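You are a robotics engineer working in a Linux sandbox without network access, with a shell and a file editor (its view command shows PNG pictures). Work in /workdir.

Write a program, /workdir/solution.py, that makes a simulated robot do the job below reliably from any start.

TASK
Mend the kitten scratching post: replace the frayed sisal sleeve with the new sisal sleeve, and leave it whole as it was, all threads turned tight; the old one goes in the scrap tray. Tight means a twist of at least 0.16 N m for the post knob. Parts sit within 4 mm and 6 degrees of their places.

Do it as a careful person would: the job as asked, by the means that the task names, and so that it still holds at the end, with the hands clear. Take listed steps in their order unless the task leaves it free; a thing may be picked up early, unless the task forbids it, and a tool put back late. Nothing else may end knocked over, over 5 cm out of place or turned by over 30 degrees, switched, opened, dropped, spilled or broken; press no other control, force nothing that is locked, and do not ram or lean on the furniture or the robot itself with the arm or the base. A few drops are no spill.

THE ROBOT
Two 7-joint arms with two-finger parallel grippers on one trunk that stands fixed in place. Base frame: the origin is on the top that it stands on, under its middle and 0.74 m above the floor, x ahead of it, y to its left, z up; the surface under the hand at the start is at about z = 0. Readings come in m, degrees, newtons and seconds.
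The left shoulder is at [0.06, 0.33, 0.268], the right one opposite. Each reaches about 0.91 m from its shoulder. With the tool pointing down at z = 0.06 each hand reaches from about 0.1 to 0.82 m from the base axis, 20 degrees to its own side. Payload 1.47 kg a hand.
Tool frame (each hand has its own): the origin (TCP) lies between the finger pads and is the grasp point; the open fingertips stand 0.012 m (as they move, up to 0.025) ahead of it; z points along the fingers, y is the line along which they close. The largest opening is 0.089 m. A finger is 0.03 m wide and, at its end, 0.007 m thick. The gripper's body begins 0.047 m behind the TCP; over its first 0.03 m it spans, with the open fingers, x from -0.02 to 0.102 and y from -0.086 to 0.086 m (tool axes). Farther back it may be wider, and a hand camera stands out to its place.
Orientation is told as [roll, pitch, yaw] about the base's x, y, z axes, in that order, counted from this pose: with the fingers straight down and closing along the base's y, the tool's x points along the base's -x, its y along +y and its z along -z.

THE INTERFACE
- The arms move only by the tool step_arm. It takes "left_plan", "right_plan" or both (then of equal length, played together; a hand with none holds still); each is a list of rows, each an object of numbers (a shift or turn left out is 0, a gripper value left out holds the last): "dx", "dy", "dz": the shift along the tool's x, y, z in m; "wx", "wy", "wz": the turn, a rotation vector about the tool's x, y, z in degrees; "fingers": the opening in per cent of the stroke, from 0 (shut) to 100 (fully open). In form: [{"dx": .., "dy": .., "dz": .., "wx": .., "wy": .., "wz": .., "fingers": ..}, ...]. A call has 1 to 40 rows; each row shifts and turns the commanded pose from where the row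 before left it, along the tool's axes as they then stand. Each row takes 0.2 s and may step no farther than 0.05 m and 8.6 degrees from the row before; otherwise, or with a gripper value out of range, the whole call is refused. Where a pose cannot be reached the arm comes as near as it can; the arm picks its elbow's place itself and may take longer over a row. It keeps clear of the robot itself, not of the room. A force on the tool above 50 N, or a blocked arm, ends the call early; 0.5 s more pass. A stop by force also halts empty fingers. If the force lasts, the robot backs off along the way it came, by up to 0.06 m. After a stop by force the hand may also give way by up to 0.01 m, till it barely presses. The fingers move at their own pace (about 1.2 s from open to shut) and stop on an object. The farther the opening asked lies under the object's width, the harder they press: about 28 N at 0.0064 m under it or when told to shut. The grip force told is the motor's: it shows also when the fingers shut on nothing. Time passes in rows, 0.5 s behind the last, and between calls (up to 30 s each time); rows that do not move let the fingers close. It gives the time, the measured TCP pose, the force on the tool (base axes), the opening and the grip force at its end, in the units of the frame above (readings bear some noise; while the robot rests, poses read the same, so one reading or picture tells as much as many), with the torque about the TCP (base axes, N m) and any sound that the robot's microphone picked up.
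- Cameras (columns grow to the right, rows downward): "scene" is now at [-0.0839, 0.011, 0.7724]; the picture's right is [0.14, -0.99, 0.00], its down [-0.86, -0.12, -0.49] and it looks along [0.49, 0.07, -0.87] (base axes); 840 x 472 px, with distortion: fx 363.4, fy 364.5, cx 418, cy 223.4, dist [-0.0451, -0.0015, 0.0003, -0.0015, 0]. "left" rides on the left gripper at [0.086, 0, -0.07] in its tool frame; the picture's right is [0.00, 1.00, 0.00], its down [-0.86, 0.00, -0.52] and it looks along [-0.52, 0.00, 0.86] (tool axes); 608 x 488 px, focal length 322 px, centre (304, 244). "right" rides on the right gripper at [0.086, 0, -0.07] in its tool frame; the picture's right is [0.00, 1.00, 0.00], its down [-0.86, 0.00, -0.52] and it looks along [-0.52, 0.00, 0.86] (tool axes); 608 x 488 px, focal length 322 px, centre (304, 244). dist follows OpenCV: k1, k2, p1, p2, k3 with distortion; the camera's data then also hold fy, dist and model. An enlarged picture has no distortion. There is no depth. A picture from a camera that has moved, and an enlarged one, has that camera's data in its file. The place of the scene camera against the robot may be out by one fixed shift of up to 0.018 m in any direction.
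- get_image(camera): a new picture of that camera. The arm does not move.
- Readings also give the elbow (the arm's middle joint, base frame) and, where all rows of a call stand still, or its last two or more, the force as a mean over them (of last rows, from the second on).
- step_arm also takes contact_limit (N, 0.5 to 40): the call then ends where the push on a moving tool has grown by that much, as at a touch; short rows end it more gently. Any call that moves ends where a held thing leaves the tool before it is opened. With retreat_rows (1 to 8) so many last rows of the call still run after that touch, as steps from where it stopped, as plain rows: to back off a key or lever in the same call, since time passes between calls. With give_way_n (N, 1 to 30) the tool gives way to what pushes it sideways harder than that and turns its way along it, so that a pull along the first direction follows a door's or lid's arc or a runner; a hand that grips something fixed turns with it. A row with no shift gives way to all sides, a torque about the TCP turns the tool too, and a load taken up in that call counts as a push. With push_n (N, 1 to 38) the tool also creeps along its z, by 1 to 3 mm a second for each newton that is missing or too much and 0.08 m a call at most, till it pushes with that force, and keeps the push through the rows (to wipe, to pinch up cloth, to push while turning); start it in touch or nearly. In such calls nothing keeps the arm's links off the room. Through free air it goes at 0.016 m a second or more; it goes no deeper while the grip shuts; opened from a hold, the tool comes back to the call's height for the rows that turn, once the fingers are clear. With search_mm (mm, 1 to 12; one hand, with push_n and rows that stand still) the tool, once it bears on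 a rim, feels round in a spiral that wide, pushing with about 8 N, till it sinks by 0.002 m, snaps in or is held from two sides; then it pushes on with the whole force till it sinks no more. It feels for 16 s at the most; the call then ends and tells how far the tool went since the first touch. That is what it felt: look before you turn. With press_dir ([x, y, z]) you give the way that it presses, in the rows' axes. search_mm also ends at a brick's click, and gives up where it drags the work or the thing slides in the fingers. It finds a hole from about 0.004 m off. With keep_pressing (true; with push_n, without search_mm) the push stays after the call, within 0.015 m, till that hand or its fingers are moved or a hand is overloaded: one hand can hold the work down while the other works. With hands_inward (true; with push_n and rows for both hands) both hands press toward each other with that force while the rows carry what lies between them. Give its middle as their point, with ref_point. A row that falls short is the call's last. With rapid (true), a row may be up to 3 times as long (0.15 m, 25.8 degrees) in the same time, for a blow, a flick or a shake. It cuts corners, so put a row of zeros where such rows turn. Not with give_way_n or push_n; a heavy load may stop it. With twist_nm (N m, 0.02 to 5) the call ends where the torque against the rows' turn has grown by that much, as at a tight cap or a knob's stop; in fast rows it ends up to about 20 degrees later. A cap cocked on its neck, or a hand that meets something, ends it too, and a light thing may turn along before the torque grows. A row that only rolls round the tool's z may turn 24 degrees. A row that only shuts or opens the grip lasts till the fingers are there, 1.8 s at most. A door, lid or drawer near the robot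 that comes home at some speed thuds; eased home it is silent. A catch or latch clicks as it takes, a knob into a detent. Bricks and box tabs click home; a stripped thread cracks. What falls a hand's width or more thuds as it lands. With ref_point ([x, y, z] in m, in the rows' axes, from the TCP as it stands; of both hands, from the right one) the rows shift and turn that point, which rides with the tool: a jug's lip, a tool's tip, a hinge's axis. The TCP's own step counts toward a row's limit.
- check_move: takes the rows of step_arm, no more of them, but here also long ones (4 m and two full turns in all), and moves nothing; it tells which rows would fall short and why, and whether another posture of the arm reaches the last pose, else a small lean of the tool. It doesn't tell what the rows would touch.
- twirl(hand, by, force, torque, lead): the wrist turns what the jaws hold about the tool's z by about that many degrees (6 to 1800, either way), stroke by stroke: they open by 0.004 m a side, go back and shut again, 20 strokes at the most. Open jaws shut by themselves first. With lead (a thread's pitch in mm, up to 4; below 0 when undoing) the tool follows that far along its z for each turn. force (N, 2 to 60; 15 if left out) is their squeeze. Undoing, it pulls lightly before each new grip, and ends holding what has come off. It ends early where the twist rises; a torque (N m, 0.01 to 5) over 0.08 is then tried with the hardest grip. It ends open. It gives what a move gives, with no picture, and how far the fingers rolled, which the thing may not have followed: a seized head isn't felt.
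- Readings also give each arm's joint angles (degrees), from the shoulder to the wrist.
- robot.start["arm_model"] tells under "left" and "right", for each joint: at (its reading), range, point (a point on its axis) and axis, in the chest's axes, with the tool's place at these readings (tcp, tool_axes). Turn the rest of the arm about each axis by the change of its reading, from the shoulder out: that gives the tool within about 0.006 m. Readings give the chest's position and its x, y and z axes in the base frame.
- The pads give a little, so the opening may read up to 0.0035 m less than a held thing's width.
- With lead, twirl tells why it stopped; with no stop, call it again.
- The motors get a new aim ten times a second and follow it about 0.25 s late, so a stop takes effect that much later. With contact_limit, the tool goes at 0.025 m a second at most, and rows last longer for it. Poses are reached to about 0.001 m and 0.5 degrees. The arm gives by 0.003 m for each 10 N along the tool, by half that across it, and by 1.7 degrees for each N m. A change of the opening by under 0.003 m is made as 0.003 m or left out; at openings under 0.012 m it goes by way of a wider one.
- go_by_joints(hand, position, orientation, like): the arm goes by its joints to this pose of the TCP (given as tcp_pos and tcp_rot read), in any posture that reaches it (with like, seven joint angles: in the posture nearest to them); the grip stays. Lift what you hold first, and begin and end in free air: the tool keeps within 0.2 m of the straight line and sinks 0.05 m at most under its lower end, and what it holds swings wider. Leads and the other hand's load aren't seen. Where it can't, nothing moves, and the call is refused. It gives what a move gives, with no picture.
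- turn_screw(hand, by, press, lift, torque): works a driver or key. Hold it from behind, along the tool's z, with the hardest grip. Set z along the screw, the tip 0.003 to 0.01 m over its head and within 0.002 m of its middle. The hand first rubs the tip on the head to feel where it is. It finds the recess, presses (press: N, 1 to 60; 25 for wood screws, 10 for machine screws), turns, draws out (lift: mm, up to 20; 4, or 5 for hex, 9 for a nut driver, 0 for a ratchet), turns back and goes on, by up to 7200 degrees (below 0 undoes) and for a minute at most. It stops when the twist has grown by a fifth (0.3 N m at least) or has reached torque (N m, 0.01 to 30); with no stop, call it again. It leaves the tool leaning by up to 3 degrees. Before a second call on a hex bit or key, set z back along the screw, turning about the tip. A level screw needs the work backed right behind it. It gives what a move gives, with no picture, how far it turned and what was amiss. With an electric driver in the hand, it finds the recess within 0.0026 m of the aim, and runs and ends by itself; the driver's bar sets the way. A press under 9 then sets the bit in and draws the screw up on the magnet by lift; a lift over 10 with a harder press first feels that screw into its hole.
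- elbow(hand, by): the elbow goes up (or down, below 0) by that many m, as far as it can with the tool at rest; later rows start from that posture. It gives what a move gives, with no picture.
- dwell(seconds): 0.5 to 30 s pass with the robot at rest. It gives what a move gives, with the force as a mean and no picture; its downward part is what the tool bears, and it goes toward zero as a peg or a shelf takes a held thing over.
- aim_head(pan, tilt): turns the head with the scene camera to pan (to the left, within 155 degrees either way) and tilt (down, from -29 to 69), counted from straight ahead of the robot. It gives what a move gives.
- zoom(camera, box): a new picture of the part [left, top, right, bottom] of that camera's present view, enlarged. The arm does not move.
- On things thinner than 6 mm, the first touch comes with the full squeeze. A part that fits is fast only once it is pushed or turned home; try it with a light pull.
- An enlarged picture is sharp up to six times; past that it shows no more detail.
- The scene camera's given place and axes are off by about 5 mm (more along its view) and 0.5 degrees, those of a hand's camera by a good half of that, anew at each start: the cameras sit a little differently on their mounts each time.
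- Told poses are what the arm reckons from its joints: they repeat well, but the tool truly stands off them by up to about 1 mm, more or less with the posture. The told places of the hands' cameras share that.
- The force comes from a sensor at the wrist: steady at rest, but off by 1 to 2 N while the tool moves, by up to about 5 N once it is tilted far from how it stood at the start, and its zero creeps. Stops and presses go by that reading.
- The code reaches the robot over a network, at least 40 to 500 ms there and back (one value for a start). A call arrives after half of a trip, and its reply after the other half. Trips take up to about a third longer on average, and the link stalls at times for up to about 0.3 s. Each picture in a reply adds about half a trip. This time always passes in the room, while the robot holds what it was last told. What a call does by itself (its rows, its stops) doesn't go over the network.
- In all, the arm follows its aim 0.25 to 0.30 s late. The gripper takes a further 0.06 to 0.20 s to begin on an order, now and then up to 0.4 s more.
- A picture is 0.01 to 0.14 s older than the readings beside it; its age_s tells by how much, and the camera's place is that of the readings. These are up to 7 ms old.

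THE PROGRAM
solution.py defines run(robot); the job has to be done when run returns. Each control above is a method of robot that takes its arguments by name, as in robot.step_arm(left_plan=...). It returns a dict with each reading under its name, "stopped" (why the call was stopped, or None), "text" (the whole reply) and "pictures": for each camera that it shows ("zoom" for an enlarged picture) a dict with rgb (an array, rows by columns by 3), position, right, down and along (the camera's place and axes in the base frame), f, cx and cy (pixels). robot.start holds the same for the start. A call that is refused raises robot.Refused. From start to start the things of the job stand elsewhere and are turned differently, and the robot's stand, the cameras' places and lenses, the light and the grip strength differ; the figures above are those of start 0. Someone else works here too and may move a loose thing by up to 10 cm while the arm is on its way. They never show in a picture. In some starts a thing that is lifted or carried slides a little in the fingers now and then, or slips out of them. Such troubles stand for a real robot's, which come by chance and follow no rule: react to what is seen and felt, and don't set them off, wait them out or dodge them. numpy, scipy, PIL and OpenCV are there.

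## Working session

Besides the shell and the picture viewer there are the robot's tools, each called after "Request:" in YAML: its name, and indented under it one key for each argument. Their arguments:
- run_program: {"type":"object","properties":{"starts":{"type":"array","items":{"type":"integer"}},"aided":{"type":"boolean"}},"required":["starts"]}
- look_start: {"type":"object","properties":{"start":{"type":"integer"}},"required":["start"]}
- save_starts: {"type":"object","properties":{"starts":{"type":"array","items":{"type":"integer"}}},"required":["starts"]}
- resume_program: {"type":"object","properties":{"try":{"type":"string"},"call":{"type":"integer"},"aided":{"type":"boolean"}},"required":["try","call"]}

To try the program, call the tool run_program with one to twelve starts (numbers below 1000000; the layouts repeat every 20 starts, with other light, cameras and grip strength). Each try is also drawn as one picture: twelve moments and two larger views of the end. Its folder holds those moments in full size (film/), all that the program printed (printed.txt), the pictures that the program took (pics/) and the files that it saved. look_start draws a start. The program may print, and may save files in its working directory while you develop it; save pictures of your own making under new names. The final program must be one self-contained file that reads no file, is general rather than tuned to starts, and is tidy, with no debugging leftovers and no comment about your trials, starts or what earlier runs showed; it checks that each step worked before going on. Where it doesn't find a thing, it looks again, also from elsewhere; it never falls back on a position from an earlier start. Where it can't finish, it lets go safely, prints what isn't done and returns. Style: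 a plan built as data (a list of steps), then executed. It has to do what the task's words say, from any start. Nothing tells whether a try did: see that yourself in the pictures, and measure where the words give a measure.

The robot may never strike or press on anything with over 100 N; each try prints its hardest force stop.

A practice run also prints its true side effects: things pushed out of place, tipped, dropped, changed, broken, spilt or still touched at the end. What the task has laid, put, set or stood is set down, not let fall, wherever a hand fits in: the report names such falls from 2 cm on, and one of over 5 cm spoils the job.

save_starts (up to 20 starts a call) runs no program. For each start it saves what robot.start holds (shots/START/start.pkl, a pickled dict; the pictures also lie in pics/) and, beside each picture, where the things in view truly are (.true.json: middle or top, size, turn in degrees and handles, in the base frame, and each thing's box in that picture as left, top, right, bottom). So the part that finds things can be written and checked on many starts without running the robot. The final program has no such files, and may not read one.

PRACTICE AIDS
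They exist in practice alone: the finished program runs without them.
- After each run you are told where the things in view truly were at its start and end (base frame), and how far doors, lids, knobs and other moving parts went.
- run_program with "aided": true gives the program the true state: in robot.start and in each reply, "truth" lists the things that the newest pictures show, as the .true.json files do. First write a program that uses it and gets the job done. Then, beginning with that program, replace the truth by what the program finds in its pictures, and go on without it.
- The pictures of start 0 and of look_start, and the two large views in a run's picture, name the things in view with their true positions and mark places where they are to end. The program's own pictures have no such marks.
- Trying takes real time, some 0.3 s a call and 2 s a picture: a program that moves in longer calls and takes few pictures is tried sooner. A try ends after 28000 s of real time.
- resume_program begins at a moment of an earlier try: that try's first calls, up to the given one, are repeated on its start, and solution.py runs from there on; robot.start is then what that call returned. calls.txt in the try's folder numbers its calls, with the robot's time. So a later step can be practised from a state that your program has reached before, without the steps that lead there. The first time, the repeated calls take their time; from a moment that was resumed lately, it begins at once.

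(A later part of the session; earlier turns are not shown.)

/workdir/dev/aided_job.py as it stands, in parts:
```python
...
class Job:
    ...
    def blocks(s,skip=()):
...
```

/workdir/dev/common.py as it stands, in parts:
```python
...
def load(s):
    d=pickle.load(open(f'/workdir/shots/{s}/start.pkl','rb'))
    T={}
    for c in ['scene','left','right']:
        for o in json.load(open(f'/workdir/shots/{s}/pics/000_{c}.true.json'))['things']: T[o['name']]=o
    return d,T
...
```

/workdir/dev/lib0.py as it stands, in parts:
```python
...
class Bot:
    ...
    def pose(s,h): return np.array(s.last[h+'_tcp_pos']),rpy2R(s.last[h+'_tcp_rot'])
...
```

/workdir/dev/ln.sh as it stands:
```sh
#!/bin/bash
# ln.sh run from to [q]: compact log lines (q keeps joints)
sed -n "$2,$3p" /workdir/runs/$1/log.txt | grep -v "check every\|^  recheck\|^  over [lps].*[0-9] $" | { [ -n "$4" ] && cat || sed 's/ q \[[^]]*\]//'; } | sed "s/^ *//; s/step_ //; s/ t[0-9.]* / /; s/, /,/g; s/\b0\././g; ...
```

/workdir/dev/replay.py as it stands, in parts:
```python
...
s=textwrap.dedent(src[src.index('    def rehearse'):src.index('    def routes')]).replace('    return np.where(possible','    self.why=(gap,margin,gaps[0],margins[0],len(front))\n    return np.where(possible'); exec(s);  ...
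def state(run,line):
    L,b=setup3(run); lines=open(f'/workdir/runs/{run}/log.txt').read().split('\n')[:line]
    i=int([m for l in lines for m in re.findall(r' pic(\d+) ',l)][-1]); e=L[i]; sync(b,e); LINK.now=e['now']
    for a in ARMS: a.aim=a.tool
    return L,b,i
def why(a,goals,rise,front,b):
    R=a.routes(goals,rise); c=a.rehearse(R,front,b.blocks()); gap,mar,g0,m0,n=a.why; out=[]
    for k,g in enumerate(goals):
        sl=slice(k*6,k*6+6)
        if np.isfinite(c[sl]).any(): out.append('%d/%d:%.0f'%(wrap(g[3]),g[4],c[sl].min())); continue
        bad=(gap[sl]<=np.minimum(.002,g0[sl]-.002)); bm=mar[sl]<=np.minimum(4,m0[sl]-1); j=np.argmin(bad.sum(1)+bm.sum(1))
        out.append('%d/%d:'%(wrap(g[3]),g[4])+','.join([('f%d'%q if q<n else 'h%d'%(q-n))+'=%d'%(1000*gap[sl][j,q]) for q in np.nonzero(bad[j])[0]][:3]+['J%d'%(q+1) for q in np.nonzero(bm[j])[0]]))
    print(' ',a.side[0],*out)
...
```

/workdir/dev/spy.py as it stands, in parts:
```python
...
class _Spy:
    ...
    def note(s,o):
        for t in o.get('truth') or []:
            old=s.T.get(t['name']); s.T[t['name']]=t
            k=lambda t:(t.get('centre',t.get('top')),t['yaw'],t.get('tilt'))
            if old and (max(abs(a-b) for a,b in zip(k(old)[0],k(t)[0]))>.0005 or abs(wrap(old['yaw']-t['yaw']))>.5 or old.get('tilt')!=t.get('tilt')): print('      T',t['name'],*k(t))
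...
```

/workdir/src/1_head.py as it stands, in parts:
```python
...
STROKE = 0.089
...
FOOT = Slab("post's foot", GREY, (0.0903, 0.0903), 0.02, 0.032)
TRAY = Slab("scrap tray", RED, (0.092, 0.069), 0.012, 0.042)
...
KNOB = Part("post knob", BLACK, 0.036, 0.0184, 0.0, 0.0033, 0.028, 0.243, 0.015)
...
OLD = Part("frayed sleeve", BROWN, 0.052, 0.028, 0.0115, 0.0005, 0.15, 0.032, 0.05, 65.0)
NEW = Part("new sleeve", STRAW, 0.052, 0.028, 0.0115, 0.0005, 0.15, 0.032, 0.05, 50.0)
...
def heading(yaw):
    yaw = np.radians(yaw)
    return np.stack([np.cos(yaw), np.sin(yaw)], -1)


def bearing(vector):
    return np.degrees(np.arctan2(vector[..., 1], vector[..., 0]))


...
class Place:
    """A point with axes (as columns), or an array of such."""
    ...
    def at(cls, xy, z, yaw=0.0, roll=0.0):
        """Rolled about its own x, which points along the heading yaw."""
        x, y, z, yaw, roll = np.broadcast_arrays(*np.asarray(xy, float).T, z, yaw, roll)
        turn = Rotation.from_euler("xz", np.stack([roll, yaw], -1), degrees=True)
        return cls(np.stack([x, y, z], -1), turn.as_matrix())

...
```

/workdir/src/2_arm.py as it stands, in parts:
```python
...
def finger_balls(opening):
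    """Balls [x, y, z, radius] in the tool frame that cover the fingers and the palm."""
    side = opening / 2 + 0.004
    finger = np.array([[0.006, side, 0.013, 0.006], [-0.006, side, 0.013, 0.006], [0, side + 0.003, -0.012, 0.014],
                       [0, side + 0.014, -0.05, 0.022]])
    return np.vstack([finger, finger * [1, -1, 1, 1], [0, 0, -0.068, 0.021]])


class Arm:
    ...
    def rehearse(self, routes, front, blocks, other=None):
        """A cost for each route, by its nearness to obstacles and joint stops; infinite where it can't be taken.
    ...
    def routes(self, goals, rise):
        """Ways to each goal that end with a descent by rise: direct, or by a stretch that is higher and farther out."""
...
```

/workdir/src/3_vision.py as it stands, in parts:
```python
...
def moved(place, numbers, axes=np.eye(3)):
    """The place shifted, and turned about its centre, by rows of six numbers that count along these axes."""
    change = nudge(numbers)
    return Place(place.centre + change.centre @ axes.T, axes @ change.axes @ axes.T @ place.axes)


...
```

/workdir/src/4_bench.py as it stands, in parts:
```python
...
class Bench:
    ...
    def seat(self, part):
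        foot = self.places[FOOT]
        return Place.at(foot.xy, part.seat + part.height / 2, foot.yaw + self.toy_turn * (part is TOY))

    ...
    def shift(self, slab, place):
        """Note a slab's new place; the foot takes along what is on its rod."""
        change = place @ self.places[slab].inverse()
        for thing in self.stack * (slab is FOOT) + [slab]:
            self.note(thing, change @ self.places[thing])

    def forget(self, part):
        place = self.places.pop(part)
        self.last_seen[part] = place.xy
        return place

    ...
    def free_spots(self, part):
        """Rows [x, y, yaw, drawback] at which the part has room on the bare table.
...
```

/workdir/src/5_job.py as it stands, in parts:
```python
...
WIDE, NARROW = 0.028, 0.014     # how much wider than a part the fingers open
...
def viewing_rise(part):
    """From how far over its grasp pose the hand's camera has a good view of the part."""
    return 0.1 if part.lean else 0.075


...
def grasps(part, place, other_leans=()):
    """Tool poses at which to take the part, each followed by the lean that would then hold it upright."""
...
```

```bash
cd /workdir; cat dev/spy.py; cat dev/ev2.py | head -40
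```

```text
# ---- dev wrapper
import pickle as _pk, io as _io, contextlib as _cl, traceback as _tb, time as _tm
class _Spy:
    def __init__(s,r):
        s.r=r; s.Refused=r.Refused; s.start=r.start; s.T={}; s.tag=''; s.n=0; s.log=[]; s.now=r.start; s.note(r.start)
        if 'arm_model' not in s.start: s.start=dict(s.start,arm_model=_ARM_MODEL)
    def note(s,o):
        for t in o.get('truth') or []:
            old=s.T.get(t['name']); s.T[t['name']]=t
            k=lambda t:(t.get('centre',t.get('top')),t['yaw'],t.get('tilt'))
            if old and (max(abs(a-b) for a,b in zip(k(old)[0],k(t)[0]))>.0005 or abs(wrap(old['yaw']-t['yaw']))>.5 or old.get('tilt')!=t.get('tilt')): print('      T',t['name'],*k(t))
    def __getattr__(s,name):
        def f(**k):
            o=getattr(s.r,name)(**k); s.n+=1
            if 'left_tcp_pos' in o:
                s.now=o; h=k.get('hand') or ('left' if 'left_plan' in k else 'right')
                ex=[l for l in o['text'].split('\n') if not l.startswith(('left','right','chest','head','t:','stopped'))]
                print(f"   #{s.n} {name[:5]} {h[0]} t{o['t']}",o[h+'_tcp_pos'],o[h+'_tcp_rot'],'F',o[h+'_wrist_force'],'w',o[h+'_width'],o[h+'_grasp_force'],'q',[round(x) for x in o[h+'_joint angles']],(o['stopped'] or '').replace('the force on the tool changed by as much as was asked','TOUCH').split(';')[0],*ex)
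            elif name=='check_move': print(f'   #{s.n} check',o['text'][:150])
            else:
                print(f'   #{s.n} pic{len(s.log)}',k,s.tag)
            s.note(o)
            for p in (o.get('pictures') or {}).values():
                s.log.append(dict(tag=s.tag,n=s.n,args=k,cam={a:b for a,b in p.items() if a!='rgb'},truth=dict(s.T),seen=[t['name'] for t in o.get('truth') or []],now={a:b for a,b in s.now.items() if a not in('pictures','text','truth')}))
            if _STRIP: o={a:b for a,b in o.items() if a!='truth'}
            return o
        return f
_run=run
def run(robot):
    global SPY
    SPY=spy=_Spy(robot); buf=_io.StringIO(); t0=_tm.time()
    try:
        with _cl.redirect_stdout(buf):
            try: _run(spy)
            except Exception: print('CRASH',_tb.format_exc())
    finally:
        open('log.txt','w').write(buf.getvalue()); _pk.dump(spy.log,open('pics.pkl','wb'))
        print('\n'.join(l[:200] for l in buf.getvalue().split('\n') if l and not l.startswith(('  ','==')))[-260:], 'real %d s'%(_tm.time()-t0))
import sys,re
for r in sys.argv[1:]:
    print('##',r); cur=None; out=[]
    for n,l in enumerate(open(f'/workdir/runs/{r}/log.txt'),1):
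        l=l.strip(); nums=lambda: re.sub(r'\b0\.','.',l[l.index('['):]).replace(', ',',').replace('.0 ',' ')
        if l.startswith('DROP'): cur=[l.split()[1][:3]+'@%d'%n,None,'']; out.append(cur)
        elif l.startswith('LAY') and cur and not cur[1]: cur[1]=nums()
        elif l.startswith('NOWAY') and cur and cur[2][-2:] not in('ok','ST'): cur[2]+='n'
        elif l.startswith('GOT') and cur: cur[2]+=' ok'
        elif l.startswith('LOST'):
            if cur and cur[0][:3]==l.split()[1][:3]: cur[2]+=' LOST'
            else: cur=[l.split()[1][:3]+'@%d undropped'%n,nums(),'LOST']; out.append(cur)
    print('; '.join('%s %s %s'%(a,b,re.sub('n+',lambda m:'%dn'%len(m[0]),c)) for a,b,c in out))
```

```bash
cd /workdir; python3 dev/ev2.py $(ls runs | grep ^021); bash dev/ln.sh 021_start14 209 330 | grep -v "pic\|recheck" | head -90
```

```text
## 021_start0
pos@205 [.354,.276,.024] 8 0  ok; toy@275 [.403,-.268,.02] 157 0  ok; bru@374 [.429,.076,.015] 48 180  ok; oak@440 [.258,-.15,.022] 167 180  ok; fra@507 [.289,.069,.107] -88 0  ok; new@621 [.082,.14,.026] -176 90  ok; pos@862 [.424,-.016,.014] -172 0  LOST; toy@1384 [.459,-.315,.02]  0 1n LOST; bru@1615 [.431,-.09,.015] 43 180  LOST; oak@1789 [.275,-.026,.037] -50 59  ok LOST
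## 021_start12
pos@204 [.476,-.083,.017] 135 29  ok; toy@323 [.334,-.023,.033] -175 89  LOST; bru@794 [.351,.108,.047] 133 180  ok; oak@935 [.438,.075,.008] 6 0  ok; fra@994 [.29,.07,.107] -84 0  ok; new@1225 undropped [.228,.211,.085] -40 0 LOST; pos@1253 [.432,-.074,.014] -26 0  ok; bru@1439 [.351,.094,.025] 22 180  ok ok ok; oak@1719 [.453,.0,.008] -111 0  ok ok LOST
## 021_start14
pos@209 [.408,.068,.018] -9 90 4n LOST; toy@1261 [.52,-.246,.02] -150 0  ok; bru@1327 [.289,-.179,.029] -88 0  ok; oak@1392 [.37,.239,.018] -145 0  ok; fra@1460 [.29,.02,.107] -63 0  ok; new@1569 [.34,.118,.057] -31 107 1n ok; toy@2121 [.345,-.054,.028] -148 177  LOST; bru@2328 [.24,.0,.058] 142 145 1n ok; oak@2522 [.29,.02,.19] 92 0  ok
## 021_start19
pos@208 [.342,-.163,.028] 101 0  ok; toy@278 [.313,.025,.052] -153 0 5n LOST; bru@595 [.411,.112,.026] -70 90  ok; oak@723 [.361,.141,.04] -74 0  ok; fra@799 [.287,.071,.107] -45 0  ok; new@962 [.493,.279,.026] 159 90 5n LOST; pos@1751 [.409,.015,.014] 176 180  ok; bru@1910 [.343,-.166,.04] 179 90  LOST; oak@2119 [.422,.179,.008] -7 180  ok
## 021_start3
pos@203 [.258,.057,.028] -178 90 4n LOST; toy@1221 [.243,.118,.052] -175 0 5n LOST; bru@1641 [.401,.106,.024] 169 149  ok; oak@1748 [.4,.013,.008] 66 0  ok; fra@1900 undropped [.241,-.149,.075] 145 0 LOST; new@2004 undropped [.383,.048,.075] -137 0 LOST; bru@2053 [.335,.448,.022] 80 22  ok; oak@2188 [.278,.204,.04] 84 180  ok ok
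## 021_start4
pos@204 [.353,.031,.046] 70 180  ok; toy@343 [.297,.077,.253] -1 27  ok; bru@438 [.288,.065,.247] -112 23  ok; oak@547 [.336,-.047,.038] 51 113 6n LOST; fra@1220 [.289,.07,.107] -110 0  ok; new@1336 [.229,.134,.058] 179 90  ok; pos@1736 [.44,-.107,.02] 97 156  LOST; toy@2267 [.447,.247,.026] -23 4  ok; bru@2359 [.304,.069,.255] -47 50  ok
## 021_start7
pos@214 [.41,.219,.018] 35 90  ok; toy@351 [.411,-.186,.02] -148 0  LOST; bru@555 [.273,.01,.038] 175 78 2n ok; oak@1509 [.433,.158,.008] -115 0  ok; fra@1568 [.29,.12,.107] -90 0  ok; new@1663 [.21,.293,.085] 123 0  ok; pos@1929 [.557,-.256,.014] 146 0 2n LOST; bru@2552 undropped [.236,-.195,.015] -108 180 LOST; oak@2574 undropped [.433,.158,.008] -115 0 LOST
## 021_start9
pos@206 [-.122,1.169,-.722] 172 90 8n LOST; toy@1396 [.583,.244,.02] -82 0  ok; bru@1463 [.132,-.173,.015] 170 180  ok; oak@1530 [.473,.009,.241] -161 26  ok; fra@1658 [.471,.01,.107] 139 0  ok; new@1771 [.471,.01,.107] -132 0  ok; toy@1903 [.5,.244,.02] -56 0  ok ok; bru@2007 [.424,-.225,.026] -24 144  ok; oak@2104 [.419,.066,.04] 118 0  ok
DROP post knob [.298 .02 .317]
#131 r [.2985,.0194,.3166] [-.1,.3,-89.9] F [-.4,-.3,.5] w .0566 .0 
#132 r [.2985,.0195,.3166] [-.1,.3,-89.9] F [-.4,-.1,.7] w .0566 .0 
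#134 r [.305,-.6212,.4821] [.1,.1,130.2] F [-.5,-.5,.6] w .0566 .1 
== recover post knob 473.6
#136 r [.2982,.0802,.358] [.0,20.1,-29.8] F [-.2,-.4,.8] w .0889 .2 
#139 r [.2985,-.0403,.3606] [.1,20.1,-30.0] F [-.1,-.4,.7] w .0889 .0 
search post knob .3 [.4106 .0696 .018 ] 90 -6.7
#142 r [.2905,.2404,.3595] [-.3,19.8,-90.1] F [-.2,-.3,.5] w .0889 .1 
search post knob .32 [.4095 .0681 .018 ] 90 165.8
LAY post knob [.408,.068,.018] -9.0 90
#147 r [.3052,-.6208,.482] [.1,-.2,130.2] F [-.3,-.3,.8] w .0889 .0 
NOWAY post knob
#149 r [.4087,.1286,.3587] [.3,20.0,-179.9] F [-.5,-.1,.2] w .0889 .1 
#152 r [.4106,.007,.3596] [-.2,20.0,149.7] F [-.6,-.3,.9] w .0889 .1 
search post knob .16 [.4084 .0704 .018 ] 90 -5.2
#155 r [.2911,.2409,.3592] [.1,19.7,-90.0] F [-.5,-.4,.6] w .0889 .2 
search post knob .22 [.4089 .067 .0196] 16 115.9
#160 r [.291,-.2,.3598] [.0,19.7,120.0] F [-.6,-.3,.9] w .0889 .2 
over scrap tray .57 .74 .8 1.1 .2 MOVED
search post knob .18 [.4048 .0701 .0208] 19 142.8
#165 r [.5111,.0212,.3598] [.4,19.9,-149.9] F [-.9,-.7,.6] w .0889 .1 
search post knob .14 [.3105 .0611 .05 ] 90 85.4
#170 r [.1794,.0194,.3603] [.1,20.1,-30.0] F [-.2,-.1,.4] w .0889 .0 
over scrap tray .56 .69 .2 -3.1 -.5 MOVED
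search post knob .25 [.4102 .0712 .0196] 16 89.0
#175 r [.414,.0716,.1075] [.0,16.5,-1.2] F [-.5,-.3,.6] w .064 .0 
confirm post knob .15 [.4065 .0709 .0196] 16 96.3
hole -.13 facing .84
#178 r [.2514,-.659,.4808] [.2,-.1,120.2] F [-.5,-.6,.7] w .064 .1 
#180 l [.4074,.1301,.3581] [.1,20.0,60.2] F [-.5,-.8,.1] w .0889 .1 
#183 l [.4067,.0107,.3602] [.2,19.8,60.1] F [-.5,-.4,-.2] w .0889 .0 
search post knob .21 [.4086 .0722 .018 ] 90 -6.3
#186 l [.2916,.2403,.3604] [.1,20.0,60.2] F [-.5,-.7,.4] w .0889 .0 
over scrap tray .46 .58 -1.2 2.9 .5 MOVED
search post knob .18 [.2299 .5333 .018 ] 90 57.6
#191 l [.2915,-.2001,.3592] [.0,20.0,120.2] F [-.6,-1.0,-.2] w .0889 .0 
search post knob .15 [.403 .0641 .018 ] 90 75.1
```

```bash
cd /workdir; grep -n "no clear\|fell short\|^==" runs/021_start7/log.txt | awk -F: '$1>1900' | cut -c1-110 | head -24
```

```text
1910:== drop post knob 2654.9
1934:== recover post knob 2686.5
2064:== let go safely 2885.4
2069:== recover post knob 2895.0
2422:== let go safely 3272.4
2426:== recover post knob 3281.3
2525:recover post knob: the left arm has no clear way
2526:== let go safely 3387.6
2529:let go safely: the left arm has no clear way
2531:== drop brush ring 3390.6
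2533:drop brush ring: the left arm fell short of its pose
2534:== let go safely 3392.5
2537:let go safely: the left arm fell short of its pose
2538:== drop brush ring 3394.5
2540:drop brush ring: the left arm fell short of its pose
2541:== let go safely 3396.0
2544:let go safely: the left arm fell short of its pose
2545:== drop brush ring 3398.0
2547:drop brush ring: the left arm fell short of its pose
2548:== let go safely 3399.7
2551:let go safely: the left arm fell short of its pose
2553:== drop oak ring 3401.6
2555:drop oak ring: the left arm fell short of its pose
2556:== let go safely 3403.2
```

```bash
cd /workdir; bash dev/ln.sh 021_start7 2490 2534 q | grep -v "pic\|recheck" | head -60; echo; bash dev/ln.sh 021_start7 1934 2064 | grep -v "pic\|recheck\|^over" | cut -c1-100 | head -70
```

```text
#1442 l [.2366,.2583,.3598] [.1,20.2,-120.0] F [-.3,-1.6,-.3] w .0883 .0 q [58,-55,-4,137,-23,106,111] 
over post's foot -.20 .42 111.3 -11.5 4.6 MOVED
search post knob .05 [.4898 .0273 .071 ] 90 3.4
#1447 l [.2375,-.1813,.3608] [-.1,19.8,119.9] F [-.7,-1.6,-1.6] w .0883 .0 q [92,-3,-19,105,-6,59,15] 
over post's foot -.20 .79 -82.3 3.3 -2.9 MOVED
search post knob .13 [ .514 -.2547 .018 ] 90 62.6
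#1452 l [.457,.0397,.3604] [.4,20.1,150.0] F [-.6,-1.5,-.8] w .0883 .0 q [78,-16,-36,115,-16,59,18] 
over post's foot -.20 .35 97.9 6.8 37.0 MOVED
search post knob .13 [ .512 -.2537 .018 ] 90 62.5
#1456 l [.4565,.0397,.4101] [.3,20.1,150.0] F [-.9,-1.5,-1.1] w .0883 .1 q [78,-16,-34,107,-14,67,16] 
#1457 l [.4565,.0392,.4602] [-.1,19.9,149.9] F [-.8,-1.7,-1.0] w .0883 .1 q [78,-12,-34,96,-12,75,14] 
#1458 l [.4563,.0396,.51] [.0,19.9,149.9] F [-1.3,-1.4,-.8] w .0883 .1 q [77,-8,-34,83,-8,84,11] 
#1459 l [.4567,.0396,.56] [.0,19.9,149.9] F [-1.2,-1.4,-1.0] w .0883 .1 q [74,0,-37,67,-3,93,7] 
recover post knob: left arm has no clear way
== let go safely 3387.6
#1460 l [.4565,.0396,.5598] [.0,19.9,149.9] F [-1.1,-1.4,-.9] w .0883 .0 q [74,0,-37,67,-3,93,7] 
#1461 l [.4561,.0395,.6105] [.0,20.0,150.3] F [-.9,-1.8,-.9] w .0883 .0 q [61,15,-40,38,12,110,1] 
let go safely: left arm has no clear way
LOST post knob [.557,-.256,.014] 146.0 0
== drop brush ring 3390.6
#1462 l [.456,.0399,.6169] [.0,20.0,150.3] F [-1.2,-1.7,-1.1] w .0883 .1 q [50,24,-38,21,21,118,1] 
drop brush ring: left arm fell short of its pose
== let go safely 3392.5

== recover post knob 2686.5
#1117 r [.4352,-.0152,.361] [-.3,20.1,149.7] F [.0,-1.0,.1] w .0883 .0 
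#1120 r [.4343,-.1368,.3602] [-.3,20.0,149.7] F [.0,-1.1,-.1] w .0883 .2 
search post knob .26 [ .426 -.037 .018] 90 76.7
#1123 r [.2498,-.66,.4802] [-.2,.0,120.0] F [-.1,-.2,-.4] w .0883 .1 
#1125 l [.2877,.3408,.3592] [.0,19.7,90.1] F [-1.1,-1.8,-1.4] w .0888 .1 
search post knob .15 [ .4259 -.037 .018 ] 90 74.5
#1130 l [.2885,-.099,.3582] [.2,19.8,90.2] F [-1.2,-1.9,-1.1] w .0888 .0 
search post knob .24 [ .4262 -.0371 .018 ] 90 80.7
#1135 l [.5088,.12,.3593] [.3,19.9,120.2] F [-1.4,-1.6,-1.1] w .0888 .1 
search post knob .25 [ .426 -.0383 .018 ] 90 80.0
#1140 l [.1794,.1209,.36] [-.3,19.7,59.7] F [-1.0,-1.7,-.8] w .0888 .0 
search post knob .29 [ .4262 -.0362 .018 ] 90 78.0
LAY post knob [.557,-.256,.014] 146.0 0
#1145 l [.2499,.6585,.4814] [-.1,.3,-119.8] F [-.5,-1.9,-.6] w .0888 .1 
#1147 l [.4232,-.0318,.1203] [-.1,.0,-10.3] F [-.3,-1.8,-.4] w .0499 .1 
#1148 l [.426,-.0359,.1081] [-.1,.1,-12.0] F [-.6,-1.6,-.9] w .0499 .0 
confirm post knob .35 [ .4258 -.038 .018 ] 90 79.7
hole .52 facing -.47
#1150 l [.4264,-.0379,.1082] [-.1,.1,-10.4] F [-.4,-1.7,-.5] w .0499 .1 
#1151 l [.4253,-.0373,.0325] [-.1,.1,-10.5] F [-.5,-1.4,-1.2] w .0499 .0 
#1153 l [.4254,-.0374,.0326] [-.1,.1,-10.5] F [-.5,-1.4,-1.0] w .0352 28.0 
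#1155 l [.425,-.038,.0911] [-.1,.1,-10.5] F [-.4,-1.6,-1.6] w .0352 27.4 
#1158 l [.4239,.2094,.0934] [-.2,-.4,119.9] F [-.5,-1.9,-.9] w .0352 27.7 
#1159 l [.424,.2094,.0427] [.1,.1,119.8] F [-.5,-1.6,-.9] w .0352 27.1 
#1160 l [.4243,.2093,.0326] [.1,.1,119.8] F [-.5,-1.2,-.5] w .0352 27.3 TOUCH
#1161 l [.4243,.2093,.0326] [.1,.1,119.8] F [-.6,-1.3,-1.0] w .0504 .0 
#1162 l [.4243,.2096,.1078] [.0,.1,119.8] F [-.5,-1.7,-.9] w .0504 .0 
confirm post knob .3 [.4239 .2088 .018 ] 90 -146.4
hole .69 facing -.46
#1165 l [.2472,.6579,.4806] [.2,.1,-119.9] F [-.4,-1.5,-.6] w .0504 .1 
#1167 l [.4248,.209,.1069] [.2,.1,-56.4] F [-.8,-1.1,-1.0] w .0504 .0 
confirm post knob .35 [.4242 .2096 .018 ] 90 -153.2
hole -.02 facing .46
#1169 l [.4247,.2102,.107] [.3,.0,-63.0] F [-.6,-1.1,-.7] w .0504 .1 
#1170 l [.4248,.2107,.0326] [.2,.1,-63.0] F [-.6,-1.3,-.5] w .0504 .0 
#1172 l [.4247,.2106,.0327] [.2,.1,-63.0] F [-.7,-1.3,-.2] w .0355 27.3 
#1174 l [.4253,.2104,.0912] [-.2,.2,-62.9] F [-.6,-1.2,-1.1] w .0355 26.9 
#1177 l [.3329,-.2712,.0925] [-.1,.1,59.9] F [-.4,-1.3,-1.3] w .0355 26.9 
#1178 l [.3334,-.2711,.0421] [.0,.1,59.9] F [-.3,-1.6,-1.3] w .0355 27.1 
#1179 l [.3336,-.2713,.0321] [.0,.1,59.9] F [-.8,-1.7,-.1] w .0355 27.0 TOUCH
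#1180 l [.3336,-.2713,.032] [.0,.1,59.9] F [-.6,-1.6,-.6] w .0496 .1 
#1181 l [.3334,-.2713,.1069] [.0,.1,59.9] F [-.2,-1.5,-1.0] w .0496 .1 
confirm post knob .32 [ .3332 -.2711 .018 ] 90 57.2
hole .02 facing .47
#1184 l [.3007,.6204,.4813] [.2,.1,-129.9] F [-.5,-1.4,-.5] w .0496 .1 
#1185 go_by l [.3009,.6205,.4811] [-.1,.1,-129.8] F [-.3,-1.5,-.5] w .0496 .1 
#1187 l [.3359,-.2684,.1103] [-.1,20.1,56.9] F [-.8,-1.5,-1.1] w .0496 .0 
confirm post knob .27 [ .3327 -.2708 .018 ] 90 61.7
hole .26 facing .26
#1189 l [.3359,-.2664,.11] [-.1,20.1,61.5] F [-.8,-1.5,-1.3] w .0496 .0 
#1190 l [.3355,-.266,.0317] [-.1,20.1,61.4] F [-.9,-1.3,-1.0] w .0496 .1 
#1192 l [.3357,-.266,.0322] [-.1,20.1,61.6] F [-.8,-.9,-.4] w .0352 23.1 
#1194 l [.3351,-.2661,.0895] [-.1,20.1,61.6] F [-.9,-1.4,-1.4] w .0352 22.4 
#1197 l [.5103,-.2549,.0927] [-.1,20.1,179.9] F [-.9,-1.2,-.7] w .0352 22.3 
#1198 l [.5101,-.2552,.0422] [.0,20.1,179.8] F [-1.1,-1.5,-.8] w .0352 22.8 
#1199 l [.5103,-.256,.0322] [-.1,20.1,179.8] F [-1.4,-1.3,.0] w .0352 22.7 TOUCH
#1200 l [.5102,-.2551,.032] [-.1,20.1,179.8] F [-1.0,-1.6,-.6] w .0496 .0 
#1201 l [.5094,-.2551,.1074] [-.1,20.1,179.8] F [-.9,-1.8,-.6] w .0496 .0 
confirm post knob .13 [ .5128 -.2535 .018 ] 90 -91.5
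hole .00 facing .27
recover post knob: post knob did not stay where it was put
== let go safely 2885.4
```

```bash
cd /workdir; for s in 0 3 4 7 9 12 14 19; do cp /tmp/setup_020_start$s.pkl /tmp/setup_021_start$s.pkl; done; grep -n "^ *#1165 \|^ *#1184 " runs/021_start7/log.txt | cut -c1-20; export OMP_NUM_THREADS=1; python3 dev/replay.py 021_start7,$(grep -n "^ *#1165 " runs/021_start7/log.txt | cut -d: -f1),KNOB 021_start7,$(grep -n "^ *#1184 " runs/021_start7/log.txt | cut -d: -f1),KNOB; grep -n "foot.*MOVED" runs/021*/log.txt runs/020*/log.txt runs/019*/log.txt| awk '{ if ($7*$7+$8*$8>100) print }' | sed 's/runs\///; s/\/log.txt//; s/over post.s foot//' | head -40
```

```text
2013:   #1165 step_ 
2038:   #1184 step_ 
021_start7,2013,KNOB [ 0.557 -0.256  0.014] 0 leaflet [0.575 0.168] -99
  r 146/0:2 -169/0:2 -124/0:2 -79/0:2 -34/0:3 11/0:J7 56/0:2 101/0:2
  l 146/0:h12=-35,J8 -169/0:h12=-29,J8 -124/0:h12=-30,J8 -79/0:h12=-31,J8 -34/0:h12=-34,J8 11/0:h12=-34,J8 56/0:h12=-34,J8 101/0:h12=-34,J8
021_start7,2038,KNOB [ 0.557 -0.256  0.014] 0 leaflet [0.575 0.168] -99
  r 146/0:2 -169/0:2 -124/0:2 -79/0:2 -34/0:3 11/0:J7 56/0:2 101/0:2
  l 146/0:h12=-27,J8 -169/0:h12=-29,J8 -124/0:h12=-31,J8 -79/0:h12=-33,J8 -34/0:h12=-28,J8 11/0:h12=-26,J8 56/0:h12=-24,J8 101/0:h12=-26,J8
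021_start12:1016:   -0.09 0.35 -36.1 -56.6 36.1 MOVED
021_start7:2455:   0.05 0.50 6.2 -11.5 0.0 MOVED
021_start7:2465:   -0.04 0.49 12.1 -29.5 0.2 MOVED
021_start7:2475:   -0.02 0.35 -67.5 -31.2 -0.4 MOVED
021_start7:2497:   -0.20 0.42 111.3 -11.5 4.6 MOVED
021_start7:2508:   -0.20 0.79 -82.3 3.3 -2.9 MOVED
021_start7:2518:   -0.20 0.35 97.9 6.8 37.0 MOVED
```

```bash
cd /workdir; grep -n "T post knob" runs/021_start7/log.txt | awk -F: '$1>1800' | head -12;  grep -n "T [a-z]* \(post\|base\|foot\)" runs/021_start7/log.txt | grep -v knob | head; grep -c "   T " runs/021_start7/log.txt; sed -n 1925,1945p runs/021_start7/log.txt | cut -c1-150; python3 - <<'E'
import pickle
L=pickle.load(open('/workdir/runs/021_start7/pics.pkl','rb'))
print(L[-1]['truth'].keys()); print([ (e['n'],e['args']['camera'][0],len(e['seen'])) for e in L[-60:]])
E
```

```text
2530:LOST post knob [0.557, -0.256, 0.014] 146.0 0
79
   #1108 check every row is in reach
   #1109 step_ r t2676.0 [0.4339, -0.0761, 0.1972] [0.2, -0.1, 133.1] F [0.1, -0.3, -0.3] w 0.0352 27.3 q [25, -1, 9, 124, 0, 58, 81] 
   #1110 step_ r t2677.2 [0.4344, -0.0762, 0.1974] [0.1, 0.0, 132.9] F [-0.1, -0.4, -0.4] w 0.0444 0.0 q [25, -1, 9, 124, 0, 58, 81]  heard: thud
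   #1111 step_ r t2678.5 [0.4344, -0.0762, 0.1973] [0.1, 0.0, 132.9] F [-0.1, -0.4, -0.5] w 0.0264 0.1 q [25, -1, 9, 124, 0, 58, 81] 
  DROP post knob [ 0.434 -0.076  0.197]
   #1112 step_ r t2679.9 [0.4344, -0.0762, 0.1973] [0.1, 0.0, 132.9] F [-0.1, -0.3, -0.4] w 0.0564 0.0 q [25, -1, 9, 124, 0, 58, 81] 
   #1113 step_ r t2680.7 [0.4344, -0.0762, 0.1973] [0.1, 0.0, 132.9] F [0.0, -0.2, -0.4] w 0.0564 0.0 q [25, -1, 9, 124, 0, 58, 81] 
   #1114 check every row is in reach
   #1115 step_ r t2686.5 [0.2488, -0.66, 0.4778] [0.0, 0.0, 120.2] F [-0.3, -0.3, -0.6] w 0.0564 0.1 q [13, -24, -51, 87, -20, 108, 18] 
== recover post knob 2686.5
   #1116 check every row is in reach
   #1117 step_ r t2692.7 [0.4352, -0.0152, 0.361] [-0.3, 20.1, 149.7] F [0.0, -1.0, 0.1] w 0.0883 0.0 q [25, -2, 24, 101, -19, 78, 82] 
   #1118 pic412 {'camera': 'right'} find post knob
   #1119 check every row is in reach
   #1120 step_ r t2695.6 [0.4343, -0.1368, 0.3602] [-0.3, 20.0, 149.7] F [0.0, -1.1, -0.1] w 0.0883 0.2 q [20, -20, 14, 118, -14, 72, 67] 
   #1121 pic413 {'camera': 'right'} find post knob
  recheck 0.26 -0.02 -142.5 150.6 236.0 | -62.8 -52.8 -64.7
  search post knob 0.26 [ 0.426 -0.037  0.018] 90 76.7
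   #1122 check every row is in reach
   #1123 step_ r t2702.9 [0.2498, -0.66, 0.4802] [-0.2, 0.0, 120.0] F [-0.1, -0.2, -0.4] w 0.0883 0.1 q [8, -22, -49, 86, -17, 107, 16] 
   #1124 check every row is in reach
dict_keys(['new sisal sleeve', 'oak ring', 'grooming brush ring', 'toy arm', 'post knob', 'frayed sisal sleeve', 'scrap tray inside', 'scrap tray', 'scratching post leaflet', 'kitten post foot', 'mending board'])
[(1323, 'l', 0), (1326, 'l', 0), (1327, 's', 0), (1328, 'l', 0), (1333, 'r', 0), (1336, 'r', 0), (1339, 'r', 0), (1344, 'l', 0), (1345, 's', 0), (1346, 'l', 0), (1349, 'l', 0), (1350, 's', 0), (1351, 'l', 0), (1354, 'l', 0), (1355, 's', 0), (1356, 'l', 0), (1359, 'l', 0), (1360, 's', 0), (1361, 'l', 0), (1366, 'l', 0), (1371, 'r', 0), (1374, 'r', 0), (1379, 'l', 0), (1380, 's', 0), (1381, 'l', 0), (1384, 'l', 0), (1385, 's', 0), (1386, 'l', 0), (1389, 'l', 0), (1390, 's', 0), (1391, 'l', 0), (1394, 'l', 0), (1395, 's', 0), (1396, 'l', 0), (1401, 'r', 0), (1407, 'r', 0), (1410, 'r', 0), (1415, 'l', 0), (1416, 's', 0), (1417, 'l', 0), (1420, 'l', 0), (1421, 's', 0), (1422, 'l', 0), (1425, 'l', 0), (1426, 's', 0), (1427, 'l', 0), (1430, 'l', 0), (1431, 's', 0), (1432, 'l', 0), (1437, 'l', 0), (1440, 'l', 0), (1443, 'l', 0), (1444, 's', 0), (1445, 'l', 0), (1448, 'l', 0), (1449, 's', 0), (1450, 'l', 0), (1453, 'l', 0), (1454, 's', 0), (1455, 'l', 0)]
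```

```bash
cd /workdir; export OMP_NUM_THREADS=1; cat > /tmp/r1.py <<'E'
import sys; sys.argv=['x']; __name__='r'
exec(open('/workdir/dev/replay.py').read())
L,b,i=state('021_start7',2013); print([k for k,e in enumerate(L) if e['seen']][-1], len(L))
for (line,xy,yaw) in ((2013,(.4239,.2088),-146.4),(2038,(.3332,-.2711),57.2)):
    L,b,i=state('021_start7',line); pl=Place.at(xy,.018,yaw,90); b.note(KNOB,pl)
    print({t.name:(p.centre.round(3).tolist(),round(p.yaw)) for t,p in b.places.items()})
    for a in ARMS: why(a,grasps(KNOB,pl)[:,:5],viewing_rise(KNOB),finger_balls(KNOB.width+NARROW),b)
E
python3 /tmp/r1.py; sed -n 2440,2500p runs/021_start7/log.txt | grep "over\|step" | cut -c1-110
```

```text
317 555
{'leaflet': ([0.575, 0.168, 0.265], -99), 'scrap tray': ([0.29, -0.079, 0.042], 1), 'toy arm': ([0.404, -0.166, 0.005], 63), "post's foot": ([0.29, 0.12, 0.032], 0), 'board': ([0.29, 0.119, 0.01], 91), 'frayed sleeve': ([0.29, 0.12, 0.107], -90), 'oak ring': ([0.433, 0.158, 0.008], -115), 'brush ring': ([0.236, -0.195, 0.015], -108), 'post knob': ([0.424, 0.209, 0.018], -146), 'new sleeve': ([0.21, 0.293, 0.085], 123)}
  r 123/-60:f0=-3,f1=-13,f2=-5,J4,J8 -56/30:f6=0,h9=-21,h10=-17,J8
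  l 123/-60:f2=-9 -56/30:f6=0
{'leaflet': ([0.575, 0.168, 0.265], -99), 'scrap tray': ([0.29, -0.079, 0.042], 1), 'toy arm': ([0.404, -0.166, 0.005], 63), "post's foot": ([0.29, 0.12, 0.032], 0), 'board': ([0.29, 0.119, 0.01], 91), 'frayed sleeve': ([0.29, 0.12, 0.107], -90), 'oak ring': ([0.433, 0.158, 0.008], -115), 'brush ring': ([0.236, -0.195, 0.015], -108), 'post knob': ([0.333, -0.271, 0.018], 57), 'new sleeve': ([0.21, 0.293, 0.085], 123)}
  r -32/-60:h10=-7,h11=-41,h12=-38 147/30:3
  l -32/-60:J8 147/30:J8
   #1416 pic533 {'camera': 'scene'} look_over
   #1417 pic534 {'camera': 'left'} look_over
  over leaflet 0.39 0.46 2.0 1.5 0.2 
  over scrap tray 0.49 0.50 0.0 0.1 -0.7 
  over post's foot 0.20 0.43 -0.8 -5.7 0.1 MOVED
   #1419 step_ l t3314.0 [0.2871, -0.1037, 0.3609] [-0.1, 19.8, 179.9] F [-0.5, -2.0, -0.3] w 0.0883 0.1 q [41
   #1421 pic536 {'camera': 'scene'} look_over
   #1422 pic537 {'camera': 'left'} look_over
  over leaflet 0.11 0.15 -0.3 1.1 0.6 
  over scrap tray 0.48 0.54 -2.3 0.8 0.0 
  over post's foot 0.05 0.50 6.2 -11.5 0.0 MOVED
   #1424 step_ l t3322.1 [0.5078, 0.118, 0.36] [0.0, 19.7, 179.9] F [-0.8, -1.9, -0.8] w 0.0883 0.1 q [26, -10
   #1426 pic539 {'camera': 'scene'} look_over
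   #1427 pic540 {'camera': 'left'} look_over
  over leaflet 0.45 0.51 0.9 1.3 0.3 
  over scrap tray 0.49 0.50 0.1 -0.6 -0.0 
  over post's foot -0.04 0.49 12.1 -29.5 0.2 MOVED
   #1429 step_ l t3329.9 [0.1794, 0.1166, 0.3597] [0.2, 20.0, -149.8] F [-0.3, -1.5, -0.7] w 0.0883 0.0 q [34,
   #1431 pic542 {'camera': 'scene'} look_over
   #1432 pic543 {'camera': 'left'} look_over
  over leaflet 0.34 0.37 1.2 0.3 -0.1 
  over scrap tray 0.49 0.50 0.1 -0.6 -0.0 
  over post's foot -0.02 0.35 -67.5 -31.2 -0.4 MOVED
   #1434 step_ l t3338.9 [0.3042, 0.6206, 0.4802] [0.0, 0.1, -130.2] F [-0.4, -1.8, -0.7] w 0.0883 0.0 q [30, 
   #1436 step_ l t3346.1 [0.4656, 0.0795, 0.3599] [-0.3, 20.0, 90.1] F [-1.0, -1.4, -1.6] w 0.0883 0.0 q [90, 
   #1439 step_ l t3350.4 [0.4649, -0.0406, 0.3608] [0.1, 20.1, 149.9] F [-1.0, -1.5, -1.0] w 0.0883 0.1 q [82,
   #1442 step_ l t3357.3 [0.2366, 0.2583, 0.3598] [0.1, 20.2, -120.0] F [-0.3, -1.6, -0.3] w 0.0883 0.0 q [58,
   #1444 pic547 {'camera': 'scene'} look_over
   #1445 pic548 {'camera': 'left'} look_over
  over leaflet 0.41 0.46 1.1 1.3 0.2 
  over scrap tray 0.50 0.51 0.0 -0.6 -0.2 
  over post's foot -0.20 0.42 111.3 -11.5 4.6 MOVED
```

View /workdir/runs/021_start7/film.png

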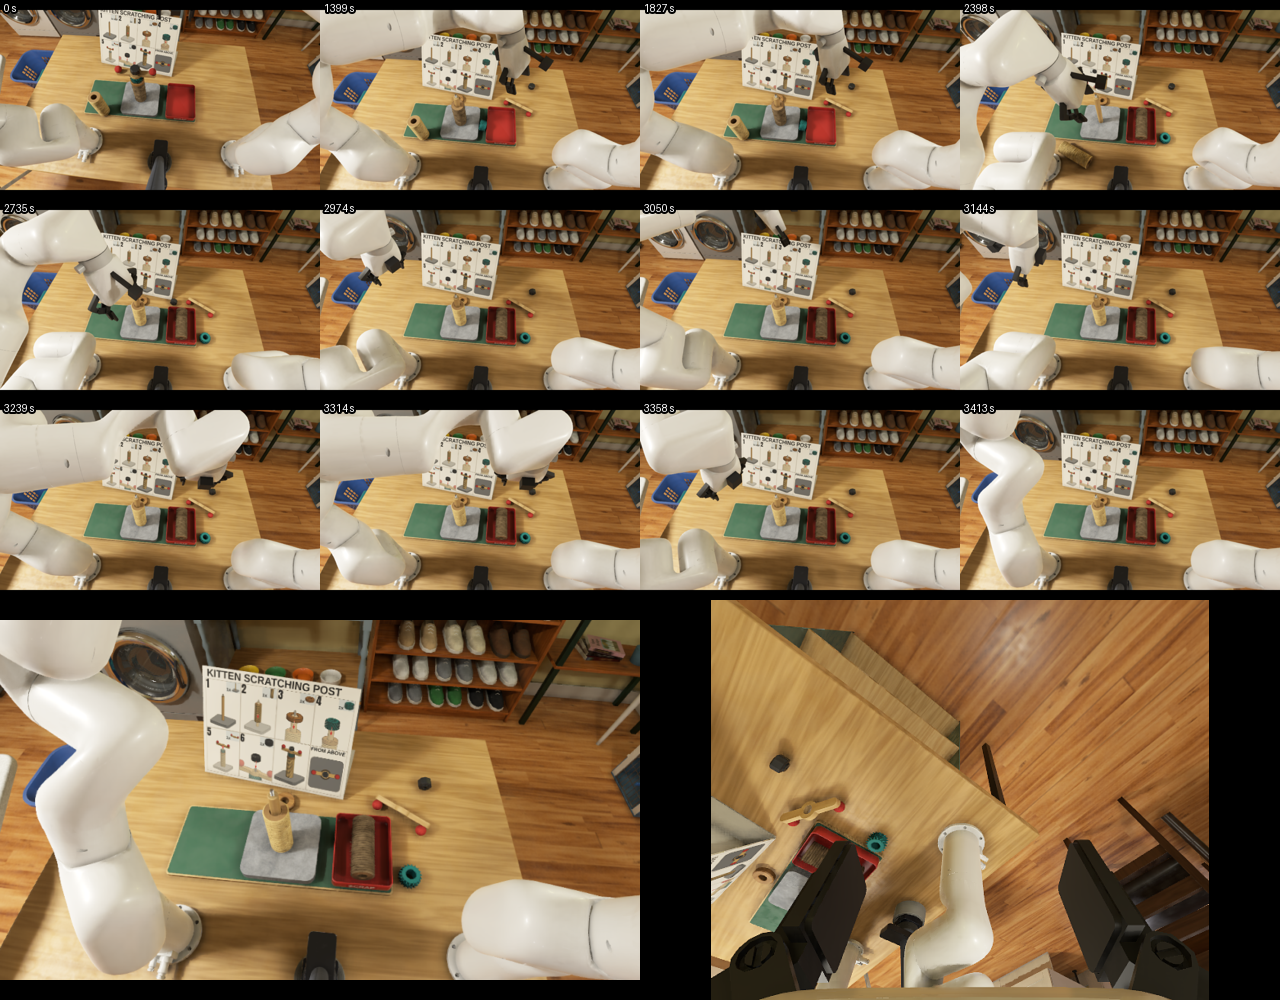

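```bash
cd /workdir; grep -n "foot.*MOVED" runs/021_start7/log.txt | cut -c1-70; tail -c 600 runs/021_start7/printed.txt
```

```text
707:  over post's foot 0.62 0.74 -2.2 -0.1 -0.1 MOVED
718:  over post's foot 0.51 0.73 0.8 1.1 0.2 MOVED
755:  over post's foot 0.51 0.63 1.9 -1.0 -0.1 MOVED
766:  over post's foot 0.62 0.74 -2.7 -0.4 -0.1 MOVED
777:  over post's foot 0.49 0.66 1.6 1.3 -0.1 MOVED
827:  over post's foot 0.56 0.72 -2.1 -2.5 0.1 MOVED
838:  over post's foot 0.40 0.68 2.2 2.4 0.1 MOVED
954:  over post's foot 0.57 0.74 -1.4 -1.5 -0.2 MOVED
965:  over post's foot 0.49 0.66 1.3 1.8 0.0 MOVED
1016:  over post's foot 0.54 0.75 -1.4 -1.7 0.1 MOVED
1027:  over post's foot 0.49 0.66 1.4 1.7 -0.2 MOVED
1072:  over post's foot 0.54 0.71 -1.6 -2.7 0.1 MOVED
1083:  over post's foot 0.42 0.67 1.5 3.0 0.1 MOVED
1128:  over post's foot 0.52 0.67 -1.9 -2.3 -0.1 MOVED
1139:  over post's foot 0.45 0.66 2.1 1.9 -0.2 MOVED
1270:  over post's foot 0.55 0.75 -1.6 -1.5 0.1 MOVED
1281:  over post's foot 0.50 0.67 1.2 1.4 0.0 MOVED
1395:  over post's foot 0.54 0.75 -1.4 -1.3 0.0 MOVED
1406:  over post's foot 0.49 0.67 1.8 1.2 -0.2 MOVED
1815:  over post's foot 0.63 0.77 -2.0 -1.7 0.6 MOVED
1826:  over post's foot 0.51 0.72 1.1 1.6 -0.2 MOVED
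2098:  over post's foot 0.64 0.76 -0.9 -0.3 -0.0 MOVED
2108:  over post's foot 0.53 0.68 0.2 -1.9 0.0 MOVED
2118:  over post's foot 0.49 0.77 1.2 2.0 -0.2 MOVED
2337:  over post's foot 0.61 0.75 -1.6 -1.8 0.2 MOVED
2347:  over post's foot 0.48 0.70 1.9 2.6 0.1 MOVED
2379:  over post's foot 0.39 0.62 -1.3 -2.3 -1.0 MOVED
2390:  over post's foot 0.59 0.76 -2.1 -0.2 0.0 MOVED
2400:  over post's foot 0.50 0.64 0.5 -0.6 -0.1 MOVED
2410:  over post's foot 0.34 0.51 0.8 -1.3 0.1 MOVED
2444:  over post's foot 0.20 0.43 -0.8 -5.7 0.1 MOVED
2455:  over post's foot 0.05 0.50 6.2 -11.5 0.0 MOVED
2465:  over post's foot -0.04 0.49 12.1 -29.5 0.2 MOVED
2475:  over post's foot -0.02 0.35 -67.5 -31.2 -0.4 MOVED
2497:  over post's foot -0.20 0.42 111.3 -11.5 4.6 MOVED
2508:  over post's foot -0.20 0.79 -82.3 3.3 -2.9 MOVED
2518:  over post's foot -0.20 0.35 97.9 6.8 37.0 MOVED
of its pose
drop oak ring: the left arm fell short of its pose
let go safely: the left arm fell short of its pose
drop oak ring: the left arm fell short of its pose
let go safely: the left arm fell short of its pose
LOST oak ring [0.433, 0.158, 0.008] -115.0 0 real 5426 s
```

```bash
cd /workdir; export OMP_NUM_THREADS=1; cat > /tmp/r1.py <<'E'
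import sys; sys.argv=['x']; __name__='r'
exec(open('/workdir/dev/replay.py').read())
L,b,i=state('021_start7',2013)
for k in range(34):
    b.shift(FOOT,moved(b.places[FOOT],np.array([.001*(-1)**k,0,0,0,0,.1])))
    if k>27: print(k,np.linalg.det(b.places[FOOT].axes).round(3),end='; ')
print()
for (line,xy,yaw) in ((2013,(.4239,.2088),119.8),(2038,(.3332,-.2711),59.9)):
  for d in (0,180):
    L,b,i=state('021_start7',line); pl=Place.at(xy,.018,yaw+90+d,90); b.note(KNOB,pl); print(xy,bearing(pl.axis).round())
    for a in ARMS: why(a,grasps(KNOB,pl)[:,:5],viewing_rise(KNOB),finger_balls(KNOB.width+NARROW),b)
E
python3 /tmp/r1.py
```

```text
28 0.948; 29 0.853; 30 0.621; 31 0.239; 32 0.014; 33 0.0; 
(0.4239, 0.2088) 120.0
  r 119/-60:f3=1,h3=1,h4=-19,J8 -60/30:f6=0,h9=-19,h10=-29,J8
  l 119/-60:f2=-8 -60/30:f6=0
(0.4239, 0.2088) -60.0
  r -60/-60:f3=-16,f6=-16,f7=-10,J6 119/30:f2=-7,h6=-24
  l -60/-60:f3=-16,f6=-16,f7=-10 119/30:f2=-7,h6=-24
(0.3332, -0.2711) 60.0
  r 59/-60:J7 -120/30:h6=-4
  l 59/-60:h10=-11 -120/30:h6=-4,J8
(0.3332, -0.2711) -120.0
  r -120/-60:h8=-10,h9=-27 59/30:h8=-9,h9=-35
  l -120/-60:h1=-25,h2=-20,h3=-47,J8 59/30:J8
```

```bash
cd /workdir; export OMP_NUM_THREADS=1; cat > /tmp/r1.py <<'E'
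import sys; sys.argv=['x']; __name__='r'
exec(open('/workdir/dev/replay.py').read())
for line in (1997,2025):
  L,b,i=state('021_start7',line); b.forget(KNOB); b.note(NEW,b.seat(NEW)); b.note(OLD,Place.at(b.places[TRAY].xy,.04,90,90)); spots=b.free_spots(KNOB)
  for op,sp in ((STROKE,.015),(.064,0.005)):
    for a in ARMS:
      for lean,tn in ((-60,0),(30,180)):
        t=time.time(); G=[pose(s[:2]+.012*heading(s[2]),.028 if lean<0 else .031,s[2]+tn,lean) for s in spots]
        c=a.rehearse(a.routes(G,.075),finger_balls(op),b.blocks(spare=sp)).reshape(len(G),-1).min(1)
        k=np.argsort(c+20*spots[:,3])[:2]; print(line,op,a.side,lean,np.isfinite(c).sum(),'of',len(c),[(spots[j,:3].round(2).tolist(),c[j].round()) for j in k],'%.1fs'%(time.time()-t))
E
python3 /tmp/r1.py | sed 's/np.float64//g'
```

```text
1997 0.089 right -60 11 of 168 [([0.45, -0.24, 330.0], (4.0)), ([0.45, -0.24, 0.0], (5.0))] 4.7s
1997 0.089 right 30 30 of 168 [([0.45, -0.24, 330.0], (2.0)), ([0.45, -0.24, 0.0], (2.0))] 4.6s
1997 0.089 left -60 2 of 168 [([0.49, -0.3, 180.0], (7.0)), ([0.29, -0.33, 120.0], (11.0))] 3.7s
1997 0.089 left 30 9 of 168 [([0.42, 0.38, 60.0], (5.0)), ([0.42, 0.38, 30.0], (6.0))] 3.7s
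1997 0.064 right -60 16 of 168 [([0.45, -0.24, 330.0], (4.0)), ([0.45, -0.24, 0.0], (4.0))] 4.5s
1997 0.064 right 30 40 of 168 [([0.45, -0.24, 330.0], (2.0)), ([0.45, -0.24, 0.0], (2.0))] 4.5s
1997 0.064 left -60 7 of 168 [([0.42, 0.3, 120.0], (7.0)), ([0.42, 0.38, 60.0], (6.0))] 3.7s
1997 0.064 left 30 16 of 168 [([0.42, 0.3, 60.0], (5.0)), ([0.42, 0.38, 60.0], (4.0))] 3.6s
2025 0.089 right -60 11 of 168 [([0.45, -0.24, 330.0], (4.0)), ([0.45, -0.24, 0.0], (5.0))] 4.8s
2025 0.089 right 30 30 of 168 [([0.45, -0.24, 330.0], (2.0)), ([0.45, -0.24, 0.0], (2.0))] 5.0s
2025 0.089 left -60 2 of 168 [([0.29, -0.33, 60.0], (9.0)), ([0.33, -0.27, 60.0], (11.0))] 3.8s
2025 0.089 left 30 15 of 168 [([0.42, 0.3, 90.0], (6.0)), ([0.42, 0.23, 90.0], (8.0))] 3.5s
2025 0.064 right -60 16 of 168 [([0.45, -0.24, 330.0], (4.0)), ([0.45, -0.24, 0.0], (4.0))] 4.6s
2025 0.064 right 30 40 of 168 [([0.45, -0.24, 330.0], (2.0)), ([0.45, -0.24, 0.0], (2.0))] 4.8s
2025 0.064 left -60 5 of 168 [([0.42, 0.38, 120.0], (7.0)), ([0.42, 0.3, 120.0], (9.0))] 3.5s
2025 0.064 left 30 18 of 168 [([0.42, 0.3, 90.0], (5.0)), ([0.42, 0.3, 60.0], (5.0))] 3.5s
```

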